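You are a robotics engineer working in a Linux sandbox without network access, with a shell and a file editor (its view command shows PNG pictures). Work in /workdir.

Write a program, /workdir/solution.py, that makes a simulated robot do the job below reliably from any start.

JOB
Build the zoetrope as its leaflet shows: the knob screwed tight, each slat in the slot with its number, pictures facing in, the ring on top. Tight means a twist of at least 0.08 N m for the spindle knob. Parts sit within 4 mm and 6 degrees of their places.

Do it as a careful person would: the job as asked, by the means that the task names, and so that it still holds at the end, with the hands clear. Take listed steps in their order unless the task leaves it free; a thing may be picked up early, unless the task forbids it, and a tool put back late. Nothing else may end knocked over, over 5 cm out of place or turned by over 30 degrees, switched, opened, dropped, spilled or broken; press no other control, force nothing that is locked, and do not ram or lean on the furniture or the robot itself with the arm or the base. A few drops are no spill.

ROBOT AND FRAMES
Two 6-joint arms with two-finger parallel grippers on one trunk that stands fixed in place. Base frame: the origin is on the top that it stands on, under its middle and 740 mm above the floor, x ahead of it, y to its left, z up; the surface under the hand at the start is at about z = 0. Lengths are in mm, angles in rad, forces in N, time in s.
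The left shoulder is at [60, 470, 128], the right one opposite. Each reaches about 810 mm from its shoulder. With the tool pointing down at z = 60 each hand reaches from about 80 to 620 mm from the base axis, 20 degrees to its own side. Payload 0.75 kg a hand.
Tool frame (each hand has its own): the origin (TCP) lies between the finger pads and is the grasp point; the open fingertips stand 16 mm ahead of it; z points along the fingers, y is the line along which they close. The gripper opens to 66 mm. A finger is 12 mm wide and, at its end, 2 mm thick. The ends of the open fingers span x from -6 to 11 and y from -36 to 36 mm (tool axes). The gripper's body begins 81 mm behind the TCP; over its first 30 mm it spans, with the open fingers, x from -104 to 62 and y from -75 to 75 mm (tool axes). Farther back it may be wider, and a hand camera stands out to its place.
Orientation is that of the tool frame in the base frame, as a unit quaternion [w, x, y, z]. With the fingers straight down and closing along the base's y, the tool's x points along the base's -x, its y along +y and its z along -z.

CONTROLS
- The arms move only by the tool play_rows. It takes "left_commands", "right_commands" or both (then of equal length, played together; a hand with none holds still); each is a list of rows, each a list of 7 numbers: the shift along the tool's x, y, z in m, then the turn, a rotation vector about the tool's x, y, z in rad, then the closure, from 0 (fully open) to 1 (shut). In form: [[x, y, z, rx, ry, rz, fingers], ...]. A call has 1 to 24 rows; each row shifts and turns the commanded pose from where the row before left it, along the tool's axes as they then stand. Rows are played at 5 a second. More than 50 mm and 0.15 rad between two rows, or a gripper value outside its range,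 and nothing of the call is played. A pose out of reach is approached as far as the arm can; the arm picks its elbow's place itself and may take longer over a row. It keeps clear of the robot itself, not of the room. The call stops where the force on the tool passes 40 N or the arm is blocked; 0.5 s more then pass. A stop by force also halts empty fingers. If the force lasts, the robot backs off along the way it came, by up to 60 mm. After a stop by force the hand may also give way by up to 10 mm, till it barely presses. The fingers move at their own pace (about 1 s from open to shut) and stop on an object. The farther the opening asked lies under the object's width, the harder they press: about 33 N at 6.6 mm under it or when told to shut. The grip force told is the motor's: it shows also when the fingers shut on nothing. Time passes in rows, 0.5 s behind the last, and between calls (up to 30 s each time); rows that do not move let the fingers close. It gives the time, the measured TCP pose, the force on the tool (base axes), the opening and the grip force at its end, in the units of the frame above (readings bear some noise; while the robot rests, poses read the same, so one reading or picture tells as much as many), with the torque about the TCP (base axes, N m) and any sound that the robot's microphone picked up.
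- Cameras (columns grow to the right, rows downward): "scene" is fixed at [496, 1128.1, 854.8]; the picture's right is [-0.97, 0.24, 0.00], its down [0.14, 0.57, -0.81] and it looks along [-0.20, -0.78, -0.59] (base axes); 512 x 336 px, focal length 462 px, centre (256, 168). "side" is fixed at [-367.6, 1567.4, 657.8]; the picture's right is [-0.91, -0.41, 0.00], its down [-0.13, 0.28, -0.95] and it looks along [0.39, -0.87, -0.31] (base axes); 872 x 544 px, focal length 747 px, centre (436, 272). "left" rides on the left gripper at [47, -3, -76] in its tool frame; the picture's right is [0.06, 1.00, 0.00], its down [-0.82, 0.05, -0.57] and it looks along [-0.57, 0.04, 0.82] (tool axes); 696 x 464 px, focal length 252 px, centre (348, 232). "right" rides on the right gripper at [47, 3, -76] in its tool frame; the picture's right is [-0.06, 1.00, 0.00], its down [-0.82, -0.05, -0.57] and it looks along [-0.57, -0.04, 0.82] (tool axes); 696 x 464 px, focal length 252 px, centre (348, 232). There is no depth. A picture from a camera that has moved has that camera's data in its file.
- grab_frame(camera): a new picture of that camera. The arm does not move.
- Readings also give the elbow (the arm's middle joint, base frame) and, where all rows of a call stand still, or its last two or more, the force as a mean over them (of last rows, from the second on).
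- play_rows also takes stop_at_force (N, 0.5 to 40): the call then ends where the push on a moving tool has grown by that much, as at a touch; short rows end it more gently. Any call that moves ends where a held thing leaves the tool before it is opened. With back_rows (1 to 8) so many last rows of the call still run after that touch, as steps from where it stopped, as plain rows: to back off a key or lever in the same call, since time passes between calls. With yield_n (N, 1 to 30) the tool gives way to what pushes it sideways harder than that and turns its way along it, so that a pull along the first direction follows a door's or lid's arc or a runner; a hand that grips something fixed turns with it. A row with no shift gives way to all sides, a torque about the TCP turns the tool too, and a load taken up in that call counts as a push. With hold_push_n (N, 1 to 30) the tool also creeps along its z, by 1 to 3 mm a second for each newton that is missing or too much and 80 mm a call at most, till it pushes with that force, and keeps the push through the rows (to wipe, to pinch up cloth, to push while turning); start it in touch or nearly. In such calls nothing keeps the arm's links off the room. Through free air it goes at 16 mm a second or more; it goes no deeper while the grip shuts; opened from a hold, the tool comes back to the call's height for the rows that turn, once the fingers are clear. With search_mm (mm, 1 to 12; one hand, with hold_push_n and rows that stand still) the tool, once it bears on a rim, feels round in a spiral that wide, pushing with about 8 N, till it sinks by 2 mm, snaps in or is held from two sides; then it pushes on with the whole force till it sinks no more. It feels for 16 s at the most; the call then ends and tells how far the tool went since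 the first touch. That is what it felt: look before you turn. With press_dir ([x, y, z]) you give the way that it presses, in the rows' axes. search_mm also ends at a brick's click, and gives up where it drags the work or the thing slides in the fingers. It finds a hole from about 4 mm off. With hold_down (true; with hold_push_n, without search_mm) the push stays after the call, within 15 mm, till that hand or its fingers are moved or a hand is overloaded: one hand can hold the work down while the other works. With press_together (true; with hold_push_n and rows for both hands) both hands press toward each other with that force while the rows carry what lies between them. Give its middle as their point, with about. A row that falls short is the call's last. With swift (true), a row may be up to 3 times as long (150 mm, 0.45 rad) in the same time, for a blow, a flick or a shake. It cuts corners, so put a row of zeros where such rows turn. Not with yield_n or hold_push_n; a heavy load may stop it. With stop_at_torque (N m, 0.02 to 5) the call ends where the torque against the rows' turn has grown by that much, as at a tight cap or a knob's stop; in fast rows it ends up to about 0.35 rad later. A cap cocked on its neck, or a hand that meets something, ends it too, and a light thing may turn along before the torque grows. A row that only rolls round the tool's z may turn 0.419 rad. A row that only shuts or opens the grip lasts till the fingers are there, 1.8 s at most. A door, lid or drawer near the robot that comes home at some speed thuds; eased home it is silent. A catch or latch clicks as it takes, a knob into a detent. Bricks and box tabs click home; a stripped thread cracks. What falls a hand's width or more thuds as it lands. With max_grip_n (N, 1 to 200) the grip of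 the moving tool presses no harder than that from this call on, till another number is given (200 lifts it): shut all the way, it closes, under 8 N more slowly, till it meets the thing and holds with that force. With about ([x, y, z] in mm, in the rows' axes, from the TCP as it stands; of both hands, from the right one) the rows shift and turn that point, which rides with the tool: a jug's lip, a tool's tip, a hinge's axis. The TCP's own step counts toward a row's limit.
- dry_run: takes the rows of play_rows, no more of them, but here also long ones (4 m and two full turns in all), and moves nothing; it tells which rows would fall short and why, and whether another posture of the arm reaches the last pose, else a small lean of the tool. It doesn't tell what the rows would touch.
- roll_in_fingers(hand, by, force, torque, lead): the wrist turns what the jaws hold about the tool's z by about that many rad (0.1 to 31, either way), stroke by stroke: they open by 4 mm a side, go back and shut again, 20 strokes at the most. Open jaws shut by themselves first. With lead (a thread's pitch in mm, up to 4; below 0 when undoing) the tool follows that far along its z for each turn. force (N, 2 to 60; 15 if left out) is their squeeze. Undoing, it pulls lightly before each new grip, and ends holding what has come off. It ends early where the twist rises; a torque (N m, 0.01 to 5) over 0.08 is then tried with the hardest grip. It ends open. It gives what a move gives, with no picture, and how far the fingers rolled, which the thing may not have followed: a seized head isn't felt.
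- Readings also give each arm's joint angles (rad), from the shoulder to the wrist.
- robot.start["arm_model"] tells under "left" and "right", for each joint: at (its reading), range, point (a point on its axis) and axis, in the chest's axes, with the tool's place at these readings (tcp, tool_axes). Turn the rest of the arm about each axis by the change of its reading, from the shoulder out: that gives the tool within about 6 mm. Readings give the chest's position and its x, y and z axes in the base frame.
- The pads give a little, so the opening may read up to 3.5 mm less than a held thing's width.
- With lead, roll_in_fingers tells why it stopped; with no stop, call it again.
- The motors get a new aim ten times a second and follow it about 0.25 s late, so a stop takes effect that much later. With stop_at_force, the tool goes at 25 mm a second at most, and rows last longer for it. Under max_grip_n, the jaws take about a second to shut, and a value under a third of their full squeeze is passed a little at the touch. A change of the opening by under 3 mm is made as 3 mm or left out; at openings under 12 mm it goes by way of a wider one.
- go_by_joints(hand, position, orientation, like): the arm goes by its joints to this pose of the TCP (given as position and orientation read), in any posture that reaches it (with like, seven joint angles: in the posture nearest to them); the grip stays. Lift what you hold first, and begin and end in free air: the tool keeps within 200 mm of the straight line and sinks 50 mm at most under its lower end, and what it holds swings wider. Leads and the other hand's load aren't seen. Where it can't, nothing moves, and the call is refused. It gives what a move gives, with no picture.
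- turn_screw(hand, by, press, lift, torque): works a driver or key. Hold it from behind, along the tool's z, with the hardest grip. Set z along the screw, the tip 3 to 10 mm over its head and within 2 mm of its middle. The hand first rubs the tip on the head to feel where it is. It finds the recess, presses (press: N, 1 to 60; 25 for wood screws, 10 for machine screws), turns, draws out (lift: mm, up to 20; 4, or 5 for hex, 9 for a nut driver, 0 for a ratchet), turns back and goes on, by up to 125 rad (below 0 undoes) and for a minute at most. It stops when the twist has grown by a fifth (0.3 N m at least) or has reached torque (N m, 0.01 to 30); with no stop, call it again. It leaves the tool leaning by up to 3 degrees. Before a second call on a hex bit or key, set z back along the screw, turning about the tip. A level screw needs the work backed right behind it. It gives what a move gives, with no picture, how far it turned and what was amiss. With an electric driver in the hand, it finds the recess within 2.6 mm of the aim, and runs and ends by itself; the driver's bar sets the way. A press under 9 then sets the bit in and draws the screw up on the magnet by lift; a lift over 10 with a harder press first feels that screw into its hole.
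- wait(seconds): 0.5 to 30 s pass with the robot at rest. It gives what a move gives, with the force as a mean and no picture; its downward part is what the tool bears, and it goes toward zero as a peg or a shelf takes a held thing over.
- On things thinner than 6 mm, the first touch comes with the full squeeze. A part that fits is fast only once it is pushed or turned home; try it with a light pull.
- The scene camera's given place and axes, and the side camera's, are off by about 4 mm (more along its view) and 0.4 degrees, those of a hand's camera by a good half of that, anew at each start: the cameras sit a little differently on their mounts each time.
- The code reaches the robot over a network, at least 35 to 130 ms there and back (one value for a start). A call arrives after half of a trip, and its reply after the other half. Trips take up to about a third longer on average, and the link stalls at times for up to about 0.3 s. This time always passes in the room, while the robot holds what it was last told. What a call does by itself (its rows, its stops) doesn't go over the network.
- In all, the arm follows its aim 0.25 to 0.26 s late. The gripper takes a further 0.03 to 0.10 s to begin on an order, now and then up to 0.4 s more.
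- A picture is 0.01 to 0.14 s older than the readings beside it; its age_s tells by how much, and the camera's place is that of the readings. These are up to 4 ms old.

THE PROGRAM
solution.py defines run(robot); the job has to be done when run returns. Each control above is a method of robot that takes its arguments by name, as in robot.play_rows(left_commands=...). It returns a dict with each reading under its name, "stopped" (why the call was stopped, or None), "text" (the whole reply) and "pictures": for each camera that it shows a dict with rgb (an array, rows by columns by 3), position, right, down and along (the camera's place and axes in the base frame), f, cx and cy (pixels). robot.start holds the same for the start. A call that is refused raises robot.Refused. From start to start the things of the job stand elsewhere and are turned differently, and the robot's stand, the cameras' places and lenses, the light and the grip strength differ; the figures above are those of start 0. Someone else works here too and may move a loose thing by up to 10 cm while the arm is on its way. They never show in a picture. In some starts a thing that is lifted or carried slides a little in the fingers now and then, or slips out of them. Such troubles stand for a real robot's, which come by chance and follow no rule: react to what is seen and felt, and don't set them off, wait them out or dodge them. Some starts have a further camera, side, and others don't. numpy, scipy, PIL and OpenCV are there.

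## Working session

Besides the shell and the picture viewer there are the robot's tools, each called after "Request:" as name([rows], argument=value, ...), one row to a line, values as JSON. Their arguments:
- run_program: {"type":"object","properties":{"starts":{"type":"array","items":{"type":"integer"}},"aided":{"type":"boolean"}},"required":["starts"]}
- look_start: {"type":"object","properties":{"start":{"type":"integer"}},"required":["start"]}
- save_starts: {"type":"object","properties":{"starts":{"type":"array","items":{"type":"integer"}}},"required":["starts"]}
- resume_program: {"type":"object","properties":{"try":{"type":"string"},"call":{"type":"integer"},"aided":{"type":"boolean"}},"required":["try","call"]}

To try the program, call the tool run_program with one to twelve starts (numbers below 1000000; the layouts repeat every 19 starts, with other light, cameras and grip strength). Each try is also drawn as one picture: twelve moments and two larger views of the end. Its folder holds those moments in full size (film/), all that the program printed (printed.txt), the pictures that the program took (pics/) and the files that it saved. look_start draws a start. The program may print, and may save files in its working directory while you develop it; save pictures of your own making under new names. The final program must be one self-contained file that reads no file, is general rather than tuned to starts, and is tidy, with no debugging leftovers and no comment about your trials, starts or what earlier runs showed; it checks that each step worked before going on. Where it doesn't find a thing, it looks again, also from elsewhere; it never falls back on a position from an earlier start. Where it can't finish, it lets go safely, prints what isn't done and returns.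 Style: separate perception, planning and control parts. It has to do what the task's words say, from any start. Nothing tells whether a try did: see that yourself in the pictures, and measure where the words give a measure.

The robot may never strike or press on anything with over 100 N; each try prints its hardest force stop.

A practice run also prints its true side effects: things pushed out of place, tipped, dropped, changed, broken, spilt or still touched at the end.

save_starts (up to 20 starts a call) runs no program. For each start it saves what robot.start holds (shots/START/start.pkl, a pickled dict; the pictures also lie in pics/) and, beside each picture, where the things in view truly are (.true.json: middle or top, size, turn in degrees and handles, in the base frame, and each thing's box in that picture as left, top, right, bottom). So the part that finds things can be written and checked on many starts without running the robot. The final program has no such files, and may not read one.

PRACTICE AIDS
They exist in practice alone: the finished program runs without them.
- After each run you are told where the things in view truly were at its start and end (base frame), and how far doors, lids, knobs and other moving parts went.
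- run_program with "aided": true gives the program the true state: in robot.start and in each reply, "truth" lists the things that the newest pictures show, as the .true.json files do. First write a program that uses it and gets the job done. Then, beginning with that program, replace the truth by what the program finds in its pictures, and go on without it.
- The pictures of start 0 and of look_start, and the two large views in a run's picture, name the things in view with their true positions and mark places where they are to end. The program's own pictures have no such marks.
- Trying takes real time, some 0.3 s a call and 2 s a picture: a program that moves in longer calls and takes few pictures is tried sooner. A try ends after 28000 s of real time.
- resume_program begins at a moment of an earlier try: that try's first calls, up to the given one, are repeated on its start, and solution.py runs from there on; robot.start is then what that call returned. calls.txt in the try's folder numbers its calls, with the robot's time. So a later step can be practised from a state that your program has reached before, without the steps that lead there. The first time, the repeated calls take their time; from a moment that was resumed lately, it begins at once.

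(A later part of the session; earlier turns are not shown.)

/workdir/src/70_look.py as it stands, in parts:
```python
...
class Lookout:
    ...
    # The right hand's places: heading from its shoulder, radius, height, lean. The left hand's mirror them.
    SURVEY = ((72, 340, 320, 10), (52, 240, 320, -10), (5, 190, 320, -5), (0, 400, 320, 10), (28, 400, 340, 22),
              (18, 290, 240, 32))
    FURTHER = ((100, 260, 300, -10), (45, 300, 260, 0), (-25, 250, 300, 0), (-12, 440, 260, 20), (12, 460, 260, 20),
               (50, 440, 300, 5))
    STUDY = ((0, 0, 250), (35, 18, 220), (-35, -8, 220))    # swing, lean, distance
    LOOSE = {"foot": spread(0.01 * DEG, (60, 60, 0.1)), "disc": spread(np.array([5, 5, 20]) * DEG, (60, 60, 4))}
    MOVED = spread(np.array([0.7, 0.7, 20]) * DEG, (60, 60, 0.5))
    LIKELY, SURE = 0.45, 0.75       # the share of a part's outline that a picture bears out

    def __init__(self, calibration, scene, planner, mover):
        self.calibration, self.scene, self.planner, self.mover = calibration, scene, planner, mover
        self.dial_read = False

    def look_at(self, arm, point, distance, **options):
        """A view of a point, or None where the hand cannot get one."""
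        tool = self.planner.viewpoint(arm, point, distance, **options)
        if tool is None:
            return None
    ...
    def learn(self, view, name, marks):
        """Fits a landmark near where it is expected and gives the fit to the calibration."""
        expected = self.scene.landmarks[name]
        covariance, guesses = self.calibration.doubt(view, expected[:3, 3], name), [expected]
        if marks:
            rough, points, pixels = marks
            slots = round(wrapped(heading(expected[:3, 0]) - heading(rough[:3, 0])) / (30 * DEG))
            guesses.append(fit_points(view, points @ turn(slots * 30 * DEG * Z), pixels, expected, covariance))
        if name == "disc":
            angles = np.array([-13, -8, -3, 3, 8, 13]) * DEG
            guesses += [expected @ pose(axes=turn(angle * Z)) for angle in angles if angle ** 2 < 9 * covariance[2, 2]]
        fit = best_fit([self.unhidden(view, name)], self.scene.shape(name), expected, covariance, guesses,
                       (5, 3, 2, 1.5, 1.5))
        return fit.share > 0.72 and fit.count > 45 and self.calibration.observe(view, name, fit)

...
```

```bash
cd /workdir && python - <<'E'
import sys; sys.path.insert(0,'dev'); from ed import *
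sub('''    LIKELY, SURE = 0.45, 0.75       # the share of a part's outline that a picture bears out
''','''    LIKELY, SURE = 0.45, 0.75       # the share of a part's outline that a picture bears out
    ENOUGH = {"foot": 0.58, "disc": 0.7}    # the same for a landmark to be learnt from
''')
sub('return fit.share > 0.72 and fit.count > 45','return fit.share > self.ENOUGH[name] and fit.count > 45')
E
cat src/10_geometry.py src/20_edges.py
```

```text
"""Builds the zoetrope: bearing, disc, spacer and knob on the spindle, twelve slats, then the ring.

Lengths are in mm and angles in rad. A pose is a 4 x 4 matrix in the base frame. A twist is a
turn about a pose's own origin (three numbers, base axes) followed by a shift (three numbers).
"""
import contextlib
import copy
import functools
import itertools
import math
from collections import namedtuple

import cv2
import numpy as np
from scipy.optimize import linear_sum_assignment
from scipy.sparse.csgraph import dijkstra
from scipy.spatial import ConvexHull, cKDTree
from scipy.spatial.transform import Rotation

# ======================================================================================
# Geometry
# ======================================================================================

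DEG = math.pi / 180
X, Y, Z = np.eye(3)
SIDES = ("left", "right")


class Trouble(Exception):
    """A step that did not work."""


def turn(vector):
    """Rotation matrix of a rotation vector."""
    return cv2.Rodrigues(np.array(vector, float))[0]


def turn_of(matrix):
    """Rotation vector of a rotation matrix."""
    return Rotation.from_matrix(matrix).as_rotvec()


def unit(vector):
    vector = np.asarray(vector, float)
    return vector / np.maximum(np.linalg.norm(vector, axis=-1, keepdims=True), 1e-12)


def length(vector):
    return float(np.linalg.norm(vector))


def wrapped(angle, period=2 * math.pi):
    return (angle + period / 2) % period - period / 2


def heading(vector):
    return math.atan2(vector[1], vector[0])


def toward(angle):
    return np.array([math.cos(angle), math.sin(angle), 0.0])


def pose(position=(0, 0, 0), axes=None):
    result = np.eye(4)
    result[:3, 3] = position
    if axes is not None:
        result[:3, :3] = axes
    return result


def inverse(frame):
    return pose(-frame[:3, :3].T @ frame[:3, 3], frame[:3, :3].T)


def carry(frame, points):
    """Points given in a frame, expressed in the frame's parent."""
    return np.asarray(points, float) @ frame[:3, :3].T + frame[:3, 3]


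def shifted(frame, shift):
    return pose(frame[:3, 3] + shift, frame[:3, :3])


def twisted(frame, twist):
    return pose(frame[:3, 3] + twist[3:], turn(twist[:3]) @ frame[:3, :3])


def twist_between(first, second):
    return np.r_[turn_of(second[:3, :3] @ first[:3, :3].T), second[:3, 3] - first[:3, 3]]


def turned_about(point, vector):
    """The motion that turns everything about a point."""
    axes = turn(vector)
    return pose(point - axes @ point, axes)


def turn_onto(first, second):
    """The least rotation that takes one direction onto another."""
    axis = np.cross(first, second)
    return turn(unit(axis) * math.atan2(length(axis), float(np.dot(first, second))))


def tilt_of(frame):
    return math.acos(min(1.0, max(-1.0, frame[2, 2])))


def cross_matrix(v):
    return np.array([[0, -v[2], v[1]], [v[2], 0, -v[0]], [-v[1], v[0], 0]])


def tool_axes(yaw, lean=0.0, bank=0.0):
    """Fingers down with the camera looking toward the heading yaw; lean swings the fingers that way."""
    return turn(yaw * Z) @ turn(-lean * Y) @ turn(bank * X) @ np.diag([-1.0, 1.0, -1.0])


def spread(turns, shifts):
    """Covariance of a twist from its standard deviations."""
    return np.diag(np.r_[np.broadcast_to(turns, 3), np.broadcast_to(shifts, 3)] ** 2)


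def spread_in(frame, turns, shifts, point):
    """Covariance of a twist at a point, from standard deviations about a frame's origin and along its axes."""
    move = np.block([[np.eye(3), np.zeros((3, 3))], [cross_matrix(frame[:3, 3] - point), np.eye(3)]])
    move = move @ np.kron(np.eye(2), frame[:3, :3])
    return move @ spread(turns, shifts) @ move.T


class Chain:
    """An arm's six joints, taken from the robot's own model, and the errors that it may have."""

    USED = [0, 1, 3, 4, 5, 6]
    # Joint zeros, sag under gravity, tilts of the axes, shifts of the links, the camera's mount.
    ERRORS = np.r_[np.array([0.8, 0.8, 0.8, 2, 2, 2]) * DEG, np.full(6, 0.25 * DEG), np.full(18, 0.25 * DEG),
                   np.full(3, 2.0), np.full(15, 0.8), np.full(3, 0.25 * DEG), np.full(3, 2.5)]
    MOUNT = slice(48, 54)

    def __init__(self, model, chest):
        at = np.array(model["at"])[self.USED]
        self.limits = np.array(model["range"])[self.USED]
        self.points = carry(chest, np.array(model["point"])[self.USED])
        self.axes = unit(np.array(model["axis"])[self.USED]) @ chest[:3, :3].T
        self.home = chest @ pose(model["tcp"], Rotation.from_matrix(np.array(model["tool_axes"]).T).as_matrix())
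        self.home, self.points, self.axes, _ = self.walk(-at)
        self.shoulder = self.points[1]
        upper = self.points[2] - self.shoulder
        self.upper, self.kink = length(upper), math.atan2(upper[0], upper[2])
        self.fore = length(self.points[4] - self.points[2])
        self.hand = length(self.home[:3, 3] - self.points[4])

    def walk(self, joints, errors=None):
        """The tool's pose, and each joint's point, axis and link rotation."""
        frame, points, axes, links = np.eye(4), [], [], []
        for j in range(6):
            links.append(frame[:3, :3])
            if errors is not None:
                slip = turned_about(self.points[j], errors[12 + 3 * j:15 + 3 * j])
                frame = frame @ shifted(slip, errors[30 + 3 * j:33 + 3 * j])
            points.append(carry(frame, self.points[j]))
            axes.append(frame[:3, :3] @ self.axes[j])
            frame = frame @ turned_about(self.points[j], self.axes[j] * joints[j])
        return frame @ self.home, np.array(points), np.array(axes), links

    def forward(self, joints):
        return self.walk(joints)[0]

    def jacobian(self, joints, point):
        """Twist at a point per unit of each joint."""
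        _, points, axes, _ = self.walk(joints)
        return np.r_[axes.T, np.cross(axes, point - points).T]

    def levers(self, joints):
        """The tool's ideal pose, and roughly how hard gravity pulls at each joint."""
        ideal, points, axes, _ = self.walk(joints)
        arms = points - ideal[:3, 3]
        return ideal, (arms[:, 0] * axes[:, 1] - arms[:, 1] * axes[:, 0]) / np.array([500, 500, 500, 200, 200, 200])

    def distortion(self, joints, errors):
        """The motion from the tool's read pose to its true one."""
        ideal, lever = self.levers(joints)
        return self.walk(joints + errors[:6] + errors[6:12] * lever, errors)[0] @ inverse(ideal)

    def distortion_slopes(self, joints, errors):
        """The twist of that motion, at the origin, per unit of each error."""
        lever = self.levers(joints)[1]
        _, points, axes, links = self.walk(joints + errors[:6] + errors[6:12] * lever, errors)
        screws = np.r_[axes.T, np.cross(points, axes).T]
        tilts = [np.r_[link, cross_matrix(point) @ link] for link, point in zip(links, points)]
        shifts = [np.r_[np.zeros((3, 3)), link] for link in links]
        return np.hstack([screws, screws * lever] + tilts + shifts + [np.zeros((6, 6))])

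    def elbow_y(self, joints):
        """Where the upper arm ends, across the table."""
        return self.shoulder[1] + self.upper * math.sin(joints[1]) * math.sin(joints[0]) * np.sign(self.axes[0, 2])

    def solve(self, tool, margin=0.0):
        """Joint angles for a pose with the elbow up, or None where a joint is within margin of its end."""
        wrist = tool[:3, 3] - self.hand * tool[:3, 2] - self.shoulder
        cosine = (wrist @ wrist - self.upper ** 2 - self.fore ** 2) / (2 * self.upper * self.fore)
        if abs(cosine) > 1 or math.acos(cosine) < 2 * margin:
            return None
        bend, yaw = math.acos(cosine), heading(wrist)
        lift = math.atan2(math.hypot(*wrist[:2]), wrist[2]) - self.kink
        lift -= math.atan2(self.fore * math.sin(bend), self.upper + self.fore * cosine)
        rest = (turn(yaw * Z) @ turn((lift + bend + self.kink) * Y)).T @ tool[:3, :3] @ self.home[:3, :3].T
        joints = np.array([yaw, lift, bend + self.kink, math.atan2(rest[1, 2], rest[0, 2]),
                           math.acos(min(1.0, rest[2, 2])), math.atan2(rest[2, 1], -rest[2, 0])])
        joints[[0, 3, 5]] *= np.sign(self.axes[[0, 3, 5], 2])
        if (joints < self.limits[:, 0] + margin).any() or (joints > self.limits[:, 1] - margin).any():
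            return None
        return joints


# ======================================================================================
# Perception: pictures, and fitting a part's outline to their edges
# ======================================================================================

CAMERA = {"left": pose((47.05, -3, -76), turn((-0.4905, -0.4618, 1.4590))),
          "right": pose((47.05, 3, -76), turn((-0.4688, -0.4971, 1.5748)))}

# Colour weights whose sum rises across an edge, from the inside of a thing to its outside.
ANY_STEP = np.zeros(3)
OUT_OF_DARK = np.full(3, 1 / 3)
OUT_OF_GREEN = np.array([1.0, -0.5, 0.0])
OUT_OF_RED = np.array([-0.25, 0.7, 0.0])
OUT_OF_BRASS = np.array([0.0, -0.25, 0.8])
OUT_OF_WOOD = np.array([-0.7, 0.0, 0.5])
OUT_OF_WHITE = np.array([0.0, -0.2, -0.6])

# For hue (degrees), saturation and value: where a colour begins, is full, is still full and ends.
ALL_HUES = (-62, -61, 301, 302)
TINTS = {"green": ((70, 90, 165, 185), (0.12, 0.24, 2, 3), (0.05, 0.12, 0.5, 0.65)),
         "red": ((-25, -12, 15, 23), (0.35, 0.5, 2, 3), (0.1, 0.2, 2, 3)),
         "brass": ((30, 37, 58, 70), (0.45, 0.65, 2, 3), (0.15, 0.3, 2, 3)),
         "wood": ((15, 25, 68, 85), (0.1, 0.2, 0.6, 0.7), (0.3, 0.45, 2, 3)),
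         "white": (ALL_HUES, (-2, -1, 0.14, 0.26), (0.3, 1.0, 2, 3)),
         "dark": (ALL_HUES, (-2, -1, 2, 3), (-2, -1, 0.15, 0.6))}

Outline = namedtuple("Outline", "points tangents outward contrast weight")
Fit = namedtuple("Fit", "pose information gradient share count")


def edge(points, tangents, outward, contrast, weight=1.0, keep=slice(None)):
    count = len(points)
    parts = [np.broadcast_to(part, (count, 3)) for part in (points, tangents, outward, contrast)]
    return Outline(*(part[keep] for part in parts + [np.full(count, weight)]))


def line_edge(first, second, outward, contrast, count, weight=1.0, inset=0.12):
    first, second = np.asarray(first, float), np.asarray(second, float)
    points = first + np.linspace(inset, 1 - inset, count)[:, None] * (second - first)
    return edge(points, unit(second - first), outward, contrast, weight)


def rim(count):
    angles = np.arange(count) * 2 * math.pi / count
    return np.c_[np.cos(angles), np.sin(angles), np.zeros(count)]


def circle_edge(radius, height, contrast, count, weight=1.0, eye=None, half=0):
    """A circle round the z axis; half is 1 for the part whose wall faces the eye and -1 for the rest."""
    radial = rim(count)
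    keep = half * (radial @ eye - radius) > 0.08 * length(eye[:2]) if half else slice(None)
    return edge(radial * radius + height * Z, np.cross(Z, radial), radial, contrast, weight, keep)


def flank_edges(radius, low, high, contrast, count, eye, weight=1.0):
    """The two lines along which a cylinder's wall turns away from the eye."""
    if length(eye[:2]) < 2 * radius:
        return []
    swing = math.acos(radius / length(eye[:2]))
    radials = [toward(heading(eye) + sign * swing) for sign in (1, -1)]
    return [line_edge(radius * r + low * Z, radius * r + high * Z, r, contrast, count, weight) for r in radials]


def joined(edges):
    return Outline(*(np.concatenate(parts) for parts in zip(*edges)))


def placed(outline, frame):
    axes = frame[:3, :3].T
    return outline._replace(points=carry(frame, outline.points), tangents=outline.tangents @ axes,
                            outward=outline.outward @ axes)


class View:
    """One picture with its camera's pose, and a mask of what is known to be hidden in it."""

    def __init__(self, picture, camera):
        self.rgb = picture["rgb"].astype(np.float32)
        self.tints = {}
        self.focal = picture["f"]
        self.centre = np.array([picture["cx"], picture["cy"]]) - 0.5
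        self.camera = camera
        self.hidden = np.zeros(self.rgb.shape[:2], np.uint8)

    @property
    def eye(self):
        return self.camera[:3, 3]

    def project(self, points):
        local = (np.asarray(points, float) - self.eye) @ self.camera[:3, :3]
        return local[..., :2] / np.maximum(local[..., 2:], 1.0) * self.focal + self.centre

    def rays(self, pixels):
        flat = (np.asarray(pixels, float) - self.centre) / self.focal
        return np.concatenate([flat, np.ones(flat.shape[:-1] + (1,))], -1) @ self.camera[:3, :3].T

    def at_height(self, pixels, height):
        rays = self.rays(pixels)
        return self.eye + rays * (height - self.eye[2]) / np.minimum(rays[..., 2:], -1e-3)

    def sample(self, pixels, image=None):
        pixels = np.asarray(pixels, np.float32)
        return cv2.remap(self.rgb if image is None else image, pixels[..., 0], pixels[..., 1], cv2.INTER_CUBIC,
                         borderMode=cv2.BORDER_REPLICATE)

    def shows(self, pixels, border=4):
        rows, columns = self.hidden.shape
        inside = ((pixels > border) & (pixels < (columns - 1 - border, rows - 1 - border))).all(-1)
        spots = np.clip(np.round(pixels), 0, (columns - 1, rows - 1)).astype(int)
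        return inside & (self.hidden[spots[..., 1], spots[..., 0]] == 0)

    def without(self, hulls, border=2):
        """The same view with the pictures of some convex bodies marked as hidden."""
        view = copy.copy(self)
        view.hidden = self.hidden.copy()
        for corners in hulls:
            if ((corners - self.eye) @ self.camera[:3, 2]).max() > 5:
                hull = cv2.convexHull(np.round(np.clip(self.project(corners), -8000, 8000)).astype(np.int32))
                cv2.fillConvexPoly(view.hidden, hull, 1)
                cv2.polylines(view.hidden, [hull], True, 1, 2 * border)
        return view

    def tint(self, name):
        """How much each pixel is of this colour, from 0 to 1."""
        if name not in self.tints:
            hsv = cv2.cvtColor(cv2.GaussianBlur(self.rgb, (0, 0), 0.7) / 255, cv2.COLOR_RGB2HSV)
            hsv[..., 0] = (hsv[..., 0] + 60) % 360 - 60
            self.tints[name] = np.prod([np.interp(hsv[..., i], knees, (0, 1, 1, 0))
                                        for i, knees in enumerate(TINTS[name])], 0).astype(np.float32)
        return self.tints[name]

    def steps(self, pixels, normals, contrast, reach):
        """How far along its normal the best edge lies from each pixel, and how strong it is."""
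        offsets = np.arange(-reach - 1.0, reach + 1.01, 0.5)
        profile = self.sample(pixels[:, None] + offsets[None, :, None] * normals[:, None])
        change, offsets = profile[:, 2:] - profile[:, :-2], offsets[1:-1]
        strength = np.where(contrast.any(1)[:, None], np.einsum("nsc,nc->ns", change, contrast),
                            np.linalg.norm(change, axis=2) / 2)
        before, peak, after = strength[:, :-2], strength[:, 1:-1], strength[:, 2:]
        nearness = np.exp(-0.5 * (offsets[1:-1] / reach) ** 2)
        score = np.where((peak >= before) & (peak >= after), peak, 0)
        best = np.arange(len(pixels)), (score * nearness).argmax(1)
        bend = np.minimum(before[best] - 2 * peak[best] + after[best], -1e-6)
        return offsets[1:-1][best[1]] + np.clip(0.25 * (before[best] - after[best]) / bend, -0.5, 0.5), score[best]


def edge_terms(view, outline, origin, reach, floor=5.0):
    """For a placed outline: each visible point's gap to the picture's edge, its slope by a twist, its weight."""
    outline = Outline(*(part[view.shows(view.project(outline.points))] for part in outline))
    if not len(outline.points):
        return np.zeros(0), np.zeros((0, 6)), np.zeros(0)
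    pixels = view.project(outline.points)
    along = unit(view.project(outline.points + 0.1 * outline.tangents) - pixels)
    normals = np.c_[-along[:, 1], along[:, 0]]
    normals *= np.where(((view.project(outline.points + 0.1 * outline.outward) - pixels) * normals).sum(1) < 0,
                        -1, 1)[:, None]
    gaps, strength = view.steps(pixels, normals, outline.contrast, reach)
    by_shift = np.stack([((view.project(outline.points + 0.01 * axis) - pixels) * normals).sum(1) * 100
                         for axis in (X, Y, Z)], 1)
    slopes = np.c_[np.cross(outline.points - origin, by_shift), by_shift]
    return gaps, slopes, outline.weight * np.clip(strength / floor - 1, 0, 1)


def fit_outline(views, shape, start, covariance, reaches=(3, 2, 1.5, 1.5), guess=None):
    """The pose near start at which shape(eye) lies best on the edges in the views."""
    prior, current = np.linalg.inv(covariance), start if guess is None else guess
    for reach in reaches:
        terms = [edge_terms(view, placed(shape(carry(inverse(current), view.eye)), current), current[:3, 3], reach)
                 for view in views]
        gaps, slopes, weights = (np.concatenate(parts) for parts in zip(*terms))
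        away, step = twist_between(start, current), np.zeros(6)
        for scale in (reach, reach / 2, reach / 3, reach / 4):
            robust = weights / (1 + ((gaps - slopes @ step) / scale) ** 2) ** 2 / max(0.45, reach / 5) ** 2
            information = slopes.T @ (slopes * robust[:, None])
            step = np.linalg.solve(information + prior, slopes.T @ (robust * gaps) - prior @ away)
        current = twisted(current, step)
    misfit = gaps - slopes @ step
    good = int(((np.abs(misfit) < 0.8) & (weights > 0)).sum())
    return Fit(current, information, slopes.T @ (robust * misfit), good / max(len(gaps), 1), good)


def best_fit(views, shape, start, covariance, guesses, reaches=(3, 2, 1.5, 1.5)):
    """The fit that explains the most edge, of those begun at these guesses; nearness to start breaks ties."""
    def merit(fit):
        away = twist_between(start, fit.pose)
        return fit.share * fit.count ** 0.25 - 0.004 * away @ np.linalg.solve(covariance, away)

    return max((fit_outline(views, shape, start, covariance, reaches, guess) for guess in guesses), key=merit)


def fit_points(view, points, pixels, start, covariance):
    """The pose near start at which a thing's points show at these pixels."""
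    prior, current = np.linalg.inv(covariance), start
    for scale in (100, 30, 10, 3, 2, 2):
        world = carry(current, points)
        seen = view.project(world)
        by_shift = np.stack([(view.project(world + 0.01 * axis) - seen) * 100 for axis in (X, Y, Z)], 2)
        slopes = np.concatenate([np.cross((world - current[:3, 3])[:, None], by_shift), by_shift], 2).reshape(-1, 6)
        weights = np.repeat(1 / (1 + ((pixels - seen) ** 2).sum(1) / scale ** 2), 2)
        pull = slopes.T @ (weights * (pixels - seen).ravel()) - prior @ twist_between(start, current)
        current = twisted(current, np.linalg.solve(slopes.T @ (slopes * weights[:, None]) + prior, pull))
    return current


def blobs(mask, least, most=10 ** 6):
    """The pixels (column, row) of each connected patch of a mask."""
    count, labels, stats, _ = cv2.connectedComponentsWithStats(mask.astype(np.uint8))
    for label in range(1, count):
        left, top, width, height, area = stats[label]
        if least <= area <= most:
            yield np.argwhere(labels[top:top + height, left:left + width] == label)[:, ::-1] + (left, top)
```

```bash
cd /workdir && cat src/25_shapes.py src/30_find.py
```

```text
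# ======================================================================================
# Perception: the parts and their outlines, each in its own frame (z up its axis from its underside)
# ======================================================================================

FOOT_RADIUS, FOOT_RIM, COLLAR_RADIUS, COLLAR_TOP = 61.6, 9.7, 12.4, 36.0
SPINDLE_RADIUS, SPINDLE_TOP = 3.87, 95.0
DISC_RADIUS, RIM_INNER, RIM_TOP, HUB_RADIUS, HUB_TOP, BORE = 78.0, 60.15, 16.0, 11.85, 26.0, 4.3
SLOT_RADIUS, SLOT_LENGTH, SLOT_WIDTH = 68.15, 30.8, 3.5
SLAT_THICKNESS, SLAT_WIDTH, SLAT_HEIGHT, SLOT_DEPTH = 3.0, 30.0, 85.0, 11.5
RING_RADIUS, RING_INNER, RING_HEIGHT = 77.8, 60.9, 16.0
RACK_PITCH, RACK_BAR, BOARD_TOP = 54.0, 21.0, 9.0
BOARD_NEAR, BOARD_FAR, BOARD_HALF = -255.0, 25.0, 165.0     # from the middle of its row of slats
LEAFLET_HALF, LEAFLET_LEAN, LEAFLET_DEPTH, LEAFLET_HEIGHT = 210.0, 134.0, 193.0, 265.0
CLOTH_RADIUS, CLOTH_HEIGHT, CLOTH_HANG = 85.0, 55.0, 170.0      # crumpled; and how far it hangs from a pinch
FINGER_TIP, PAD_MIDDLE, FULL_GAP = 16.0, 3.5, 66.0
NUMBERS = range(1, 13)
SEATS = {"foot": 0.0, "bearing": COLLAR_TOP, "disc": 48.0, "spacer": 74.0, "knob": 86.0, "ring": 125.0}
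RACK_PLACES = [pose((0, (i - 2.5) * RACK_PITCH, BOARD_TOP)) for i in range(6)]

Tube = namedtuple("Tube", "radius height bore tint contrast")
TUBES = {"bearing": Tube(13.0, 12.0, BORE, "brass", OUT_OF_BRASS),
         "spacer": Tube(9.5, 12.0, BORE, "white", OUT_OF_WHITE),
         "knob": Tube(13.1, 15.8, 0.0, "red", OUT_OF_RED)}


def finger_outline(gap):
    edges = []
    for mirror in (np.array([1, 1, 1]), np.array([1, -1, 1])):
        for first, second, outward, count in (((12.9, 10.8, -4), (9, 1.6, 16), (1, 0.3, 0.3), 12),
                                              ((9, 0, 16), (-0.96, 0, 16), (0, -1, 0.3), 8),
                                              ((-0.96, 0, 16), (-7.87, 1.8, -4), (-0.3, -1, 0), 12)):
            ends = [(np.array(end) + Y * gap / 2) * mirror for end in (first, second)]
            edges.append(line_edge(*ends, np.array(outward) * mirror, OUT_OF_DARK, count, inset=0.15))
    return joined(edges)


def finger_hulls(gap):
    """Two convex bodies for each finger that together cover its picture."""
    tip = [(9, 0, 16), (9, 1.6, 16), (-1, 0, 16), (-20, 4, -40), (20, 4, -40), (20, 27, -40), (-20, 27, -40)]
    root = [(24, 2, -42), (24, 30, -42), (-20, 2, -42), (20, 2, -66), (20, 30, -66), (-20, 2, -66)]
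    return [(np.array(body) + Y * gap / 2) * (1, sign, 1) for sign in (1, -1) for body in (tip, root)]


def foot_base_outline(eye):
    return joined([circle_edge(FOOT_RADIUS, 0, OUT_OF_GREEN, 120, 0.5, eye, 1),
                   circle_edge(FOOT_RADIUS, FOOT_RIM, OUT_OF_GREEN, 120, 1.0, eye, -1)])


def spindle_outline(eye, bare_from):
    return joined(flank_edges(SPINDLE_RADIUS, bare_from + 3, SPINDLE_TOP - 8, ANY_STEP, 14, eye, 0.5)
                  + [circle_edge(SPINDLE_RADIUS - 1, SPINDLE_TOP, ANY_STEP, 12, 0.2, eye, -1)])


def foot_outline(eye):
    return joined([foot_base_outline(eye), spindle_outline(eye, COLLAR_TOP),
                   circle_edge(COLLAR_RADIUS, COLLAR_TOP, ANY_STEP, 32, 0.7, eye, 1)])


def slot_frame(number):
    """A slot's mouth in the disc's frame (slot 12 lies along x): x outward, z up."""
    angle = -number * math.pi / 6
    return pose(SLOT_RADIUS * toward(angle) + RIM_TOP * Z, turn(angle * Z))


def slot_outline(number):
    half_x, half_y = X * SLOT_WIDTH / 2, Y * SLOT_LENGTH / 2
    edges = [line_edge(s * half_x - half_y, s * half_x + half_y, s * X, OUT_OF_DARK, 6) for s in (1, -1)]
    edges += [line_edge(s * half_y - half_x, s * half_y + half_x, s * Y, OUT_OF_DARK, 2, inset=0.4) for s in (1, -1)]
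    return placed(joined(edges), slot_frame(number))


SLOT_OUTLINES = {number: slot_outline(number) for number in NUMBERS}


def disc_outline(eye, slots=NUMBERS, bare_hub=True):
    edges = [SLOT_OUTLINES[number] for number in slots]
    edges += [circle_edge(DISC_RADIUS, RIM_TOP, ANY_STEP, 144, 0.25), circle_edge(RIM_INNER, RIM_TOP, ANY_STEP, 120, 0.2)]
    if bare_hub:
        edges += [circle_edge(BORE, HUB_TOP, OUT_OF_DARK, 16), circle_edge(HUB_RADIUS, HUB_TOP, ANY_STEP, 24, 0.5)]
    else:
        edges.append(circle_edge(DISC_RADIUS, 0, ANY_STEP, 144, 0.2, eye, 1))
    return joined(edges)


def tube_outline(eye, tube):
    """A short cylinder seen from anywhere, with a bore unless that is 0."""
    radius, height, bore, _, contrast = tube
    radial = rim(48)
    wall = (radial @ eye - radius) / length(eye)
    edges = flank_edges(radius, 0, height, contrast, 5, eye)
    for level, normal in ((0, -Z), (height, Z)):
        face = (eye - level * Z) @ normal > 0
        circle = (radial * radius + level * Z, np.cross(Z, radial))
        if face:
            edges.append(edge(*circle, radial, contrast, 1.0, wall < -0.03))
            edges.append(edge(*circle, radial, ANY_STEP, 0.5, wall > 0.15))
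            if bore:
                edges.append(circle_edge(bore, level, OUT_OF_DARK, 16))
        else:
            edges.append(edge(*circle, normal, contrast, 0.5, wall > 0.1))
    return joined(edges)


def ring_outline(eye):
    return joined([circle_edge(RING_RADIUS, RING_HEIGHT, OUT_OF_RED, 144, 1.0, eye, -1),
                   circle_edge(RING_RADIUS, 0, OUT_OF_RED, 144, 0.3, eye, 1),
                   circle_edge(RING_INNER, RING_HEIGHT, ANY_STEP, 120, 0.5)])


def slat_outline(eye, low=0.0, high=SLAT_HEIGHT):
    """The silhouette of a slat between two heights; its picture faces along -x."""
    half = np.array([SLAT_THICKNESS, SLAT_WIDTH, SLAT_HEIGHT]) / 2
    eye, edges = eye - half[2] * Z, []
    for along, (first, second) in enumerate(((1, 2), (0, 2), (0, 1))):
        for one, other in itertools.product((-1, 1), repeat=2):
            if (one * eye[first] > half[first]) != (other * eye[second] > half[second]):
                outward = one * np.eye(3)[first] + other * np.eye(3)[second]
                middle, reach = outward * half + half[2] * Z, np.eye(3)[along] * half
                edges.append(line_edge(middle - reach, middle + reach, outward, OUT_OF_DARK, (3, 10, 24)[along],
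                                       inset=(0.3, 0.08, 0.02)[along]))
    outline = joined(edges)
    return Outline(*(part[np.abs(outline.points[:, 2] - (low + high) / 2) < (high - low) / 2 + 0.01] for part in outline))


def rack_outline(eye):
    return joined([placed(slat_outline(eye - place[:3, 3], RACK_BAR - BOARD_TOP + 2), place) for place in RACK_PLACES])


def drum(radius, low, high, count=16):
    return np.r_[rim(count) * radius + low * Z, rim(count) * radius + high * Z]


def box(xs, ys, zs):
    return np.array(list(itertools.product(xs, ys, zs)), float)


def bodies(name):
    """The corners of convex bodies that together make up a thing; a number stands for that slat."""
    if name in TUBES:
        return [drum(TUBES[name].radius, 0, TUBES[name].height)]
    if name == "foot":
        return [drum(FOOT_RADIUS, 0, FOOT_RIM + 2), drum(COLLAR_RADIUS, 0, COLLAR_TOP, 8),
                drum(SPINDLE_RADIUS, 0, SPINDLE_TOP, 6)]
    if name == "disc":
        return [drum(DISC_RADIUS, 0, RIM_TOP, 24), drum(HUB_RADIUS, 0, HUB_TOP, 8)]
    if name == "ring":
        wall = box((RING_INNER, RING_RADIUS + 1), (-13, 13), (0, RING_HEIGHT))
        return [wall @ turn(step * 20 * DEG * Z) for step in range(18)]
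    if name == "cloth":
        return [drum(CLOTH_RADIUS, 0, CLOTH_HEIGHT)]
    if name == "leaflet":
        return [np.array([(x, y, z) for y in (-LEAFLET_HALF, LEAFLET_HALF)
                          for x, z in ((0, 0), (LEAFLET_LEAN, LEAFLET_HEIGHT), (LEAFLET_DEPTH, 0))])]
    return [box((-SLAT_THICKNESS / 2, SLAT_THICKNESS / 2), (-SLAT_WIDTH / 2, SLAT_WIDTH / 2), (0, SLAT_HEIGHT))]


def middle_of(name, frame):
    return carry(frame, np.concatenate(bodies(name)).mean(0))


def board_outline(eye):
    """The near edge and the sides of a board's top."""
    corners = [(x, y, BOARD_TOP) for x, y in ((0, -BOARD_HALF), (BOARD_NEAR, -BOARD_HALF),
                                              (BOARD_NEAR, BOARD_HALF), (0, BOARD_HALF))]
    return joined([line_edge(first, second, outward, OUT_OF_WOOD, 40, 0.3, 0.02)
                   for first, second, outward in zip(corners, corners[1:], (-Y, -X, Y))])


# ======================================================================================
# Perception: finding the parts in a picture
# ======================================================================================

def slot_marks(view, height):
    """Dark dashes of a slot's size: their middles, their crosswise directions and their pixels."""
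    grey = cv2.GaussianBlur(view.rgb.mean(2), (0, 0), 0.7)
    ground = cv2.morphologyEx(grey, cv2.MORPH_CLOSE, np.ones((17, 17), np.uint8))
    marks = []
    for darkness in (0.5, 0.62, 0.75):
        for pixels in blobs((grey < darkness * ground) & (ground > 70) & (view.hidden == 0), 12, 2500):
            flat = view.at_height(pixels, height)[:, :2]
            variances, directions = np.linalg.eigh(np.cov(flat.T))
            width, span = np.sqrt(12 * np.abs(variances))
            if 22 < span < 40 and width < 8 and all(length(flat.mean(0) - mark[0]) > 6 for mark in marks):
                marks.append((flat.mean(0), directions[:, 0], pixels.mean(0)))
    return marks


def spot_disc(view, height):
    """A rough pose of the disc, up to a twelfth of a turn, with its slots' middles and their pixels."""
    marks = slot_marks(view, height + RIM_TOP)
    if len(marks) < 5:
        return None
    votes = np.array([middle + sign * SLOT_RADIUS * across for middle, across, _ in marks for sign in (1, -1)])
    near = np.linalg.norm(votes[:, None] - votes[None], axis=2) < 18
    agreed = np.nonzero(near[near.sum(1).argmax()])[0]
    if len(agreed) < 5:
        return None
    centre = votes[agreed].mean(0)
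    angles = np.array([heading(marks[vote // 2][0] - centre) for vote in agreed])
    yaw = np.angle(np.exp(12j * angles).mean()) / 12
    points = np.array([slot_frame(-round((angle - yaw) / (30 * DEG)))[:3, 3] for angle in angles])
    return pose((*centre, height), turn(yaw * Z)), points, np.array([marks[vote // 2][2] for vote in agreed])


def tint_at(view, tint, points):
    """The tint at some points, and whether they are in sight."""
    pixels = view.project(points)
    seen = view.shows(pixels, 1)
    spots = np.round(pixels * seen[..., None]).astype(int)
    return view.tint(tint)[spots[..., 1], spots[..., 0]] * seen, seen


def mean_tint(views, tint, points, frames, unseen):
    """For each of a thing's possible frames, the mean tint at its points; near unseen where few are in sight."""
    world = (np.asarray(points) @ frames[:, :3, :3].swapaxes(1, 2) + frames[:, None, :3, 3]).astype(np.float32)
    values, seen = (np.sum(part, (0, 2)) for part in zip(*(tint_at(view, tint, world) for view in views)))
    doubt = 0.25 * len(points)
    return (values + doubt * unseen) / (seen + doubt)


def frames_round(frame, xs, ys, yaws=(0.0,)):
    """A grid of frames, shifted and turned level from one."""
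    shifts = np.array([(x, y, 0) for x in xs for y in ys])
    frames = np.array([np.tile(pose(frame[:3, 3], turn(yaw * Z) @ frame[:3, :3]), (len(shifts), 1, 1)) for yaw in yaws])
    frames[..., :3, 3] += shifts
    return frames.reshape(-1, 4, 4)


def scan(views, tint, borders, frames, step, yaw_step=0.0):
    """The frame, refined between the given ones, at which a tint best fills a thing and stops at its borders.

    Each border is a pair: points just inside the thing and points just outside.
    """
    for scale in (0.4, 0.15, 0):
        scores = np.mean([mean_tint(views, tint, inside, frames, 0.0) - mean_tint(views, tint, outside, frames, 0.5)
                          for inside, outside in borders], 0)
        best, steps = frames[scores.argmax()], scale * np.arange(-3, 4)
        frames = frames_round(best, step * steps, step * steps, np.unique(yaw_step * steps))
    return best, float(scores.max())


def table_grid(height, step):
    return frames_round(pose(height * Z), np.arange(0, 720, step), np.arange(-620, 620, step))


def level_grid(cell):
    """Points all over the table, as an image."""
    return np.stack(np.meshgrid(np.arange(-60, 820, cell), np.arange(-660, 660, cell), 0, indexing="ij"), -1)[:, :, 0]


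def spot_foot(views):
    inside = np.r_[rim(12) * 50, rim(6) * 30] + FOOT_RIM * Z
    frame, score = scan(views, "green", [(inside, rim(16) * 78)], table_grid(0, 14), 14)
    return frame if score > 0.3 else None


def spot_ring(views):
    inside, outside = rim(24) * 69 + RING_HEIGHT * Z, np.r_[rim(12) * 98, rim(8) * 42] + RING_HEIGHT / 2 * Z
    frame, score = scan(views, "red", [(inside, outside)], table_grid(BOARD_TOP, 10), 10)
    return frame if score > 0.45 else None


def spot_cloths(view, cell=4.0):
    """The middles of round patches full of folds, in a view in which all known things are hidden."""
    light = np.log(cv2.GaussianBlur(view.rgb, (0, 0), 1.2) + 20)
    edges = (np.hypot(cv2.Sobel(light, -1, 1, 0), cv2.Sobel(light, -1, 0, 1)).max(2) > 0.17) & (view.hidden == 0)
    ground = level_grid(cell) + CLOTH_HEIGHT / 2 * Z
    pixels = view.project(ground)
    folds = view.sample(pixels, edges.astype(np.float32)) > 0.5
    folds = (folds & view.shows(pixels) & (np.linalg.norm(ground - view.eye, axis=2) < 550)).astype(np.uint8)
    for operation, size in ((cv2.MORPH_CLOSE, 5), (cv2.MORPH_OPEN, 15)):
        folds = cv2.morphologyEx(folds, operation, cv2.getStructuringElement(cv2.MORPH_ELLIPSE, (size, size)))
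    for cells in blobs(folds, 100):
        narrow, wide = 2 * cell * np.sqrt(np.linalg.eigvalsh(np.cov(cells.T)))
        if narrow > 0.6 * CLOTH_RADIUS and wide < 1.7 * CLOTH_RADIUS:
            yield ground[cells[:, 1], cells[:, 0]].mean(0) * (1, 1, 0)


def spot_board(views, sign):
    """The frame of the board to the left (sign 1) or right, at the middle of its row of slats."""
    def near_edge(insets):
        return box(BOARD_NEAR + insets, np.linspace(-150, 150, 10), [BOARD_TOP])

    def sides(insets):
        return box(np.linspace(-240, 0, 8), np.r_[BOARD_HALF - insets, insets - BOARD_HALF], [BOARD_TOP])

    borders = [(points(np.array([5, 14])), points(np.array([-5, -14]))) for points in (near_edge, sides)]
    frames = frames_round(pose(), np.arange(300, 620, 10), sign * np.arange(120, 480, 10), np.arange(-16, 17, 4) * DEG)
    frame, score = scan(views, "wood", borders, frames, 10, 4 * DEG)
    return frame if score > 0.35 else None


def leaflet_points(across, up):
    """Points of the leaflet's front, in a frame at the middle of its lower edge; up runs from 0 to 1."""
    return np.array([(rise * LEAFLET_LEAN, y, rise * LEAFLET_HEIGHT) for y in across for rise in up])


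def spot_leaflet(views):
    def border(inset):
        half = LEAFLET_HALF - inset
        return np.r_[leaflet_points(np.linspace(-190, 190, 12), [inset / LEAFLET_HEIGHT]),
                     leaflet_points((-half, half), np.linspace(0.05, 0.9, 7))]

    frames = frames_round(pose(), np.arange(380, 700, 10), np.arange(-200, 200, 10), np.arange(-12, 13, 4) * DEG)
    frame, score = scan(views, "white", [(border(9), border(-9))], frames, 10, 4 * DEG)
    return frame if score > 0.1 else None


def roundness(image, radii):
    """For each point of a colour image, how well its edges run round that point at all these radii (in pixels)."""
    slopes = cv2.Sobel(image, -1, 1, 0) + 1j * cv2.Sobel(image, -1, 0, 1)
    field = (slopes ** 2).sum(2) / ((np.abs(slopes) ** 2).sum(2) + 40 ** 2)
    steps, scores = np.arange(-int(max(radii)) - 1, int(max(radii)) + 2), []
    offsets = steps + 1j * steps[:, None]
    for radius in radii:
        band = np.maximum(0, 1 - np.abs(np.abs(offsets) - radius))
        kernel = band / band.sum() * np.exp(2j * np.angle(offsets))
        scores.append(cv2.filter2D(field.real, -1, kernel.real) + cv2.filter2D(field.imag, -1, kernel.imag))
    return np.maximum(np.min(scores, 0), 0)


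def spot_tubes(views, tube, floor, cell=1.5):
    """Places where a lone patch of a small part's colour and size shows, or its round top; the likeliest first."""
    ground = level_grid(cell)
    ground[..., 2] = floor(ground) + tube.height
    size, totals, weights = round(1.5 * tube.radius / cell) | 1, 0, 0.3
    for view in views:
        tint, seen = (image.astype(np.float32) for image in tint_at(view, tube.tint, ground))
        seen = cv2.blur(seen, (size, size))
        inner = cv2.blur(tint, (size, size)) / np.maximum(seen, 0.6)
        round_it = [np.roll(inner, step, (0, 1)) for step in np.round(rim(10)[:, :2] * (2 * tube.radius + 10) / cell).astype(int)]
        score = np.maximum(inner - np.sort(round_it, 0)[-2], 0)
        if tube.bore:
            circles = roundness(view.sample(view.project(ground)), (tube.radius / cell, tube.bore / cell))
            score += 2 * np.maximum(circles - 0.25, 0) * np.minimum(1, inner / 0.1) * (seen > 0.9)
        weight = seen * np.minimum(1, (300 / np.linalg.norm(ground - view.eye, axis=2)) ** 3)
        totals += weight * cv2.GaussianBlur(cv2.dilate(score.astype(np.float32), np.ones((5, 5))), (0, 0), 1)
        weights += weight
    scores, places = totals / weights, []
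    while scores.max() > 0.08 and len(places) < 8:
        best = np.unravel_index(scores.argmax(), scores.shape)
        places.append((ground[best] - tube.height * Z, float(scores[best])))
        scores[np.linalg.norm(ground - ground[best], axis=2) < 22] = 0
    return places


def slat_tips(view, frame):
    """The corners that end the edge-on picture of a slat in the hand, and their pixels."""
    near = np.sign(carry(inverse(frame), view.eye)[1]) * SLAT_WIDTH / 2
    corners = np.array([(0, near, 0), (0, -near, SLAT_HEIGHT)])
    expected, found = view.project(carry(frame, corners)), []
    along, across = np.meshgrid(np.arange(-26, 26.1, 0.5), np.arange(-12, 12.1, 0.5))
    for corner, pixel, way in zip(corners, expected, unit(expected - expected[::-1])):
        pixels = pixel + along[..., None] * way + across[..., None] * (-way[1], way[0])
        light = cv2.blur(np.log(np.maximum(view.sample(pixels).mean(2), 0) + 20), (5, 5))
        step = np.roll(light, -4, 1) - np.roll(light, 4, 1)
        aside = round(SLAT_THICKNESS * view.focal / length(carry(frame, corner) - view.eye) + 4)
        score = np.minimum(np.roll(step, 2, 0), np.roll(step, -2, 0))
        score -= np.maximum(0, np.maximum(np.roll(step, aside, 0), np.roll(step, -aside, 0)))
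        score *= (np.abs(along) < 23) * np.exp(-(along / 25) ** 2 - (across / 3.5) ** 2)
        if score.max() > 0.05:
            peak = np.maximum(score - 0.7 * score.max(), 0) * (np.abs(along - along.flat[score.argmax()]) < 3)
            found.append(np.r_[corner, np.tensordot(peak, pixels) / peak.sum()])
    return np.hsplit(np.reshape(found, (-1, 5)), [3])


def table_cast(view):
    """The factors that give the grey table its usual colour in this picture, or None where little of it shows."""
    ground = box(np.arange(0, 700, 12), np.arange(-500, 500, 12), [0])
    pixels = view.project(ground)
    pixels = np.round(pixels[view.shows(pixels) & (np.linalg.norm(ground - view.eye, axis=1) < 600)]).astype(int)
    seen = view.rgb[pixels[:, 1], pixels[:, 0]]
    grey = seen[(seen.min(1) > 0.72 * seen.max(1)) & (seen.max(1) > 60) & (seen.max(1) < 245)]
    return np.median((0.96, 1, 0.96) * grey[:, 1:2] / grey, 0) if len(grey) > 200 else None


def fit_fingers(view):
    """The fit of the open fingers in a view whose camera is given in the tool's frame."""
    guesses = [pose(shift) for shift in box(*[(-5, 0, 5)] * 3)]
    return best_fit([view], lambda eye: finger_outline(FULL_GAP), pose(), spread(0.3 * DEG, 2.5), guesses, (8, 5, 3, 2, 1.5))


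def fit_rack(view, board, reach):
    """The fit of a board's row of slats, looked for up to so far behind and before where it is expected."""
    guesses = [guess for shift in np.arange(-reach, reach + 1, 12) for guess in jogged(board @ pose(shift * X), 6)]
    covariance = spread(np.array([0.3, 0.3, 1.5]) * DEG, (6 + reach, 6, 1.5))
    return best_fit([view], rack_outline, board, covariance, guesses, (6, 4, 3, 2, 1.5))


def jogged(frame, step):
    """A frame and its level neighbours."""
    return [shifted(frame, shift) for shift in np.r_[[0 * Z], rim(6) * step]]


def tube_colour(view, tube, frame):
    """How much more a small part's tint shows on its upper side than round it."""
    lying = tilt_of(frame) > 45 * DEG
    if lying:
        inside = carry(frame, Z * np.linspace(0.2, 0.8, 4)[:, None] * tube.height) + tube.radius * unit(Z - frame[:3, 2] * frame[2, 2])
    else:
        inside = carry(frame, rim(12) * (tube.radius + tube.bore) / 2 + tube.height * Z)
    outside = carry(frame, tube.height / 2 * Z) + rim(16) * (tube.radius + 9)
    (inner, inner_seen), (outer, outer_seen) = tint_at(view, tube.tint, inside), tint_at(view, tube.tint, outside)
    return np.median(inner[inner_seen]) - np.median(outer[outer_seen]) if inner_seen.any() and outer_seen.any() else 0


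def fit_tube(view, tube, place):
    """How well a small part that stands or lies near a place on the floor explains the picture, and its frame."""
    starts = [(pose(place), spread(0.7 * DEG, (5, 5, 0.4)), 4)]
    for yaw in np.arange(0, 180, 30) * DEG:
        frame = pose(place + tube.radius * Z, turn(yaw * Z) @ turn(math.pi / 2 * Y)) @ pose(-tube.height / 2 * Z)
        starts.append((frame, spread(np.array([0.7, 0.7, 15]) * DEG, (5, 5, 0.4)), 5))
    fits = [best_fit([view], lambda eye: tube_outline(eye, tube), start, covariance, jogged(start, step), (5, 3, 2, 1.5))
            for start, covariance, step in starts]
    return max(((fit.share * min(1, fit.count / 20) * min(1, tube_colour(view, tube, fit.pose) / 0.12), fit.pose)
                for fit in fits), key=lambda option: option[0])
```

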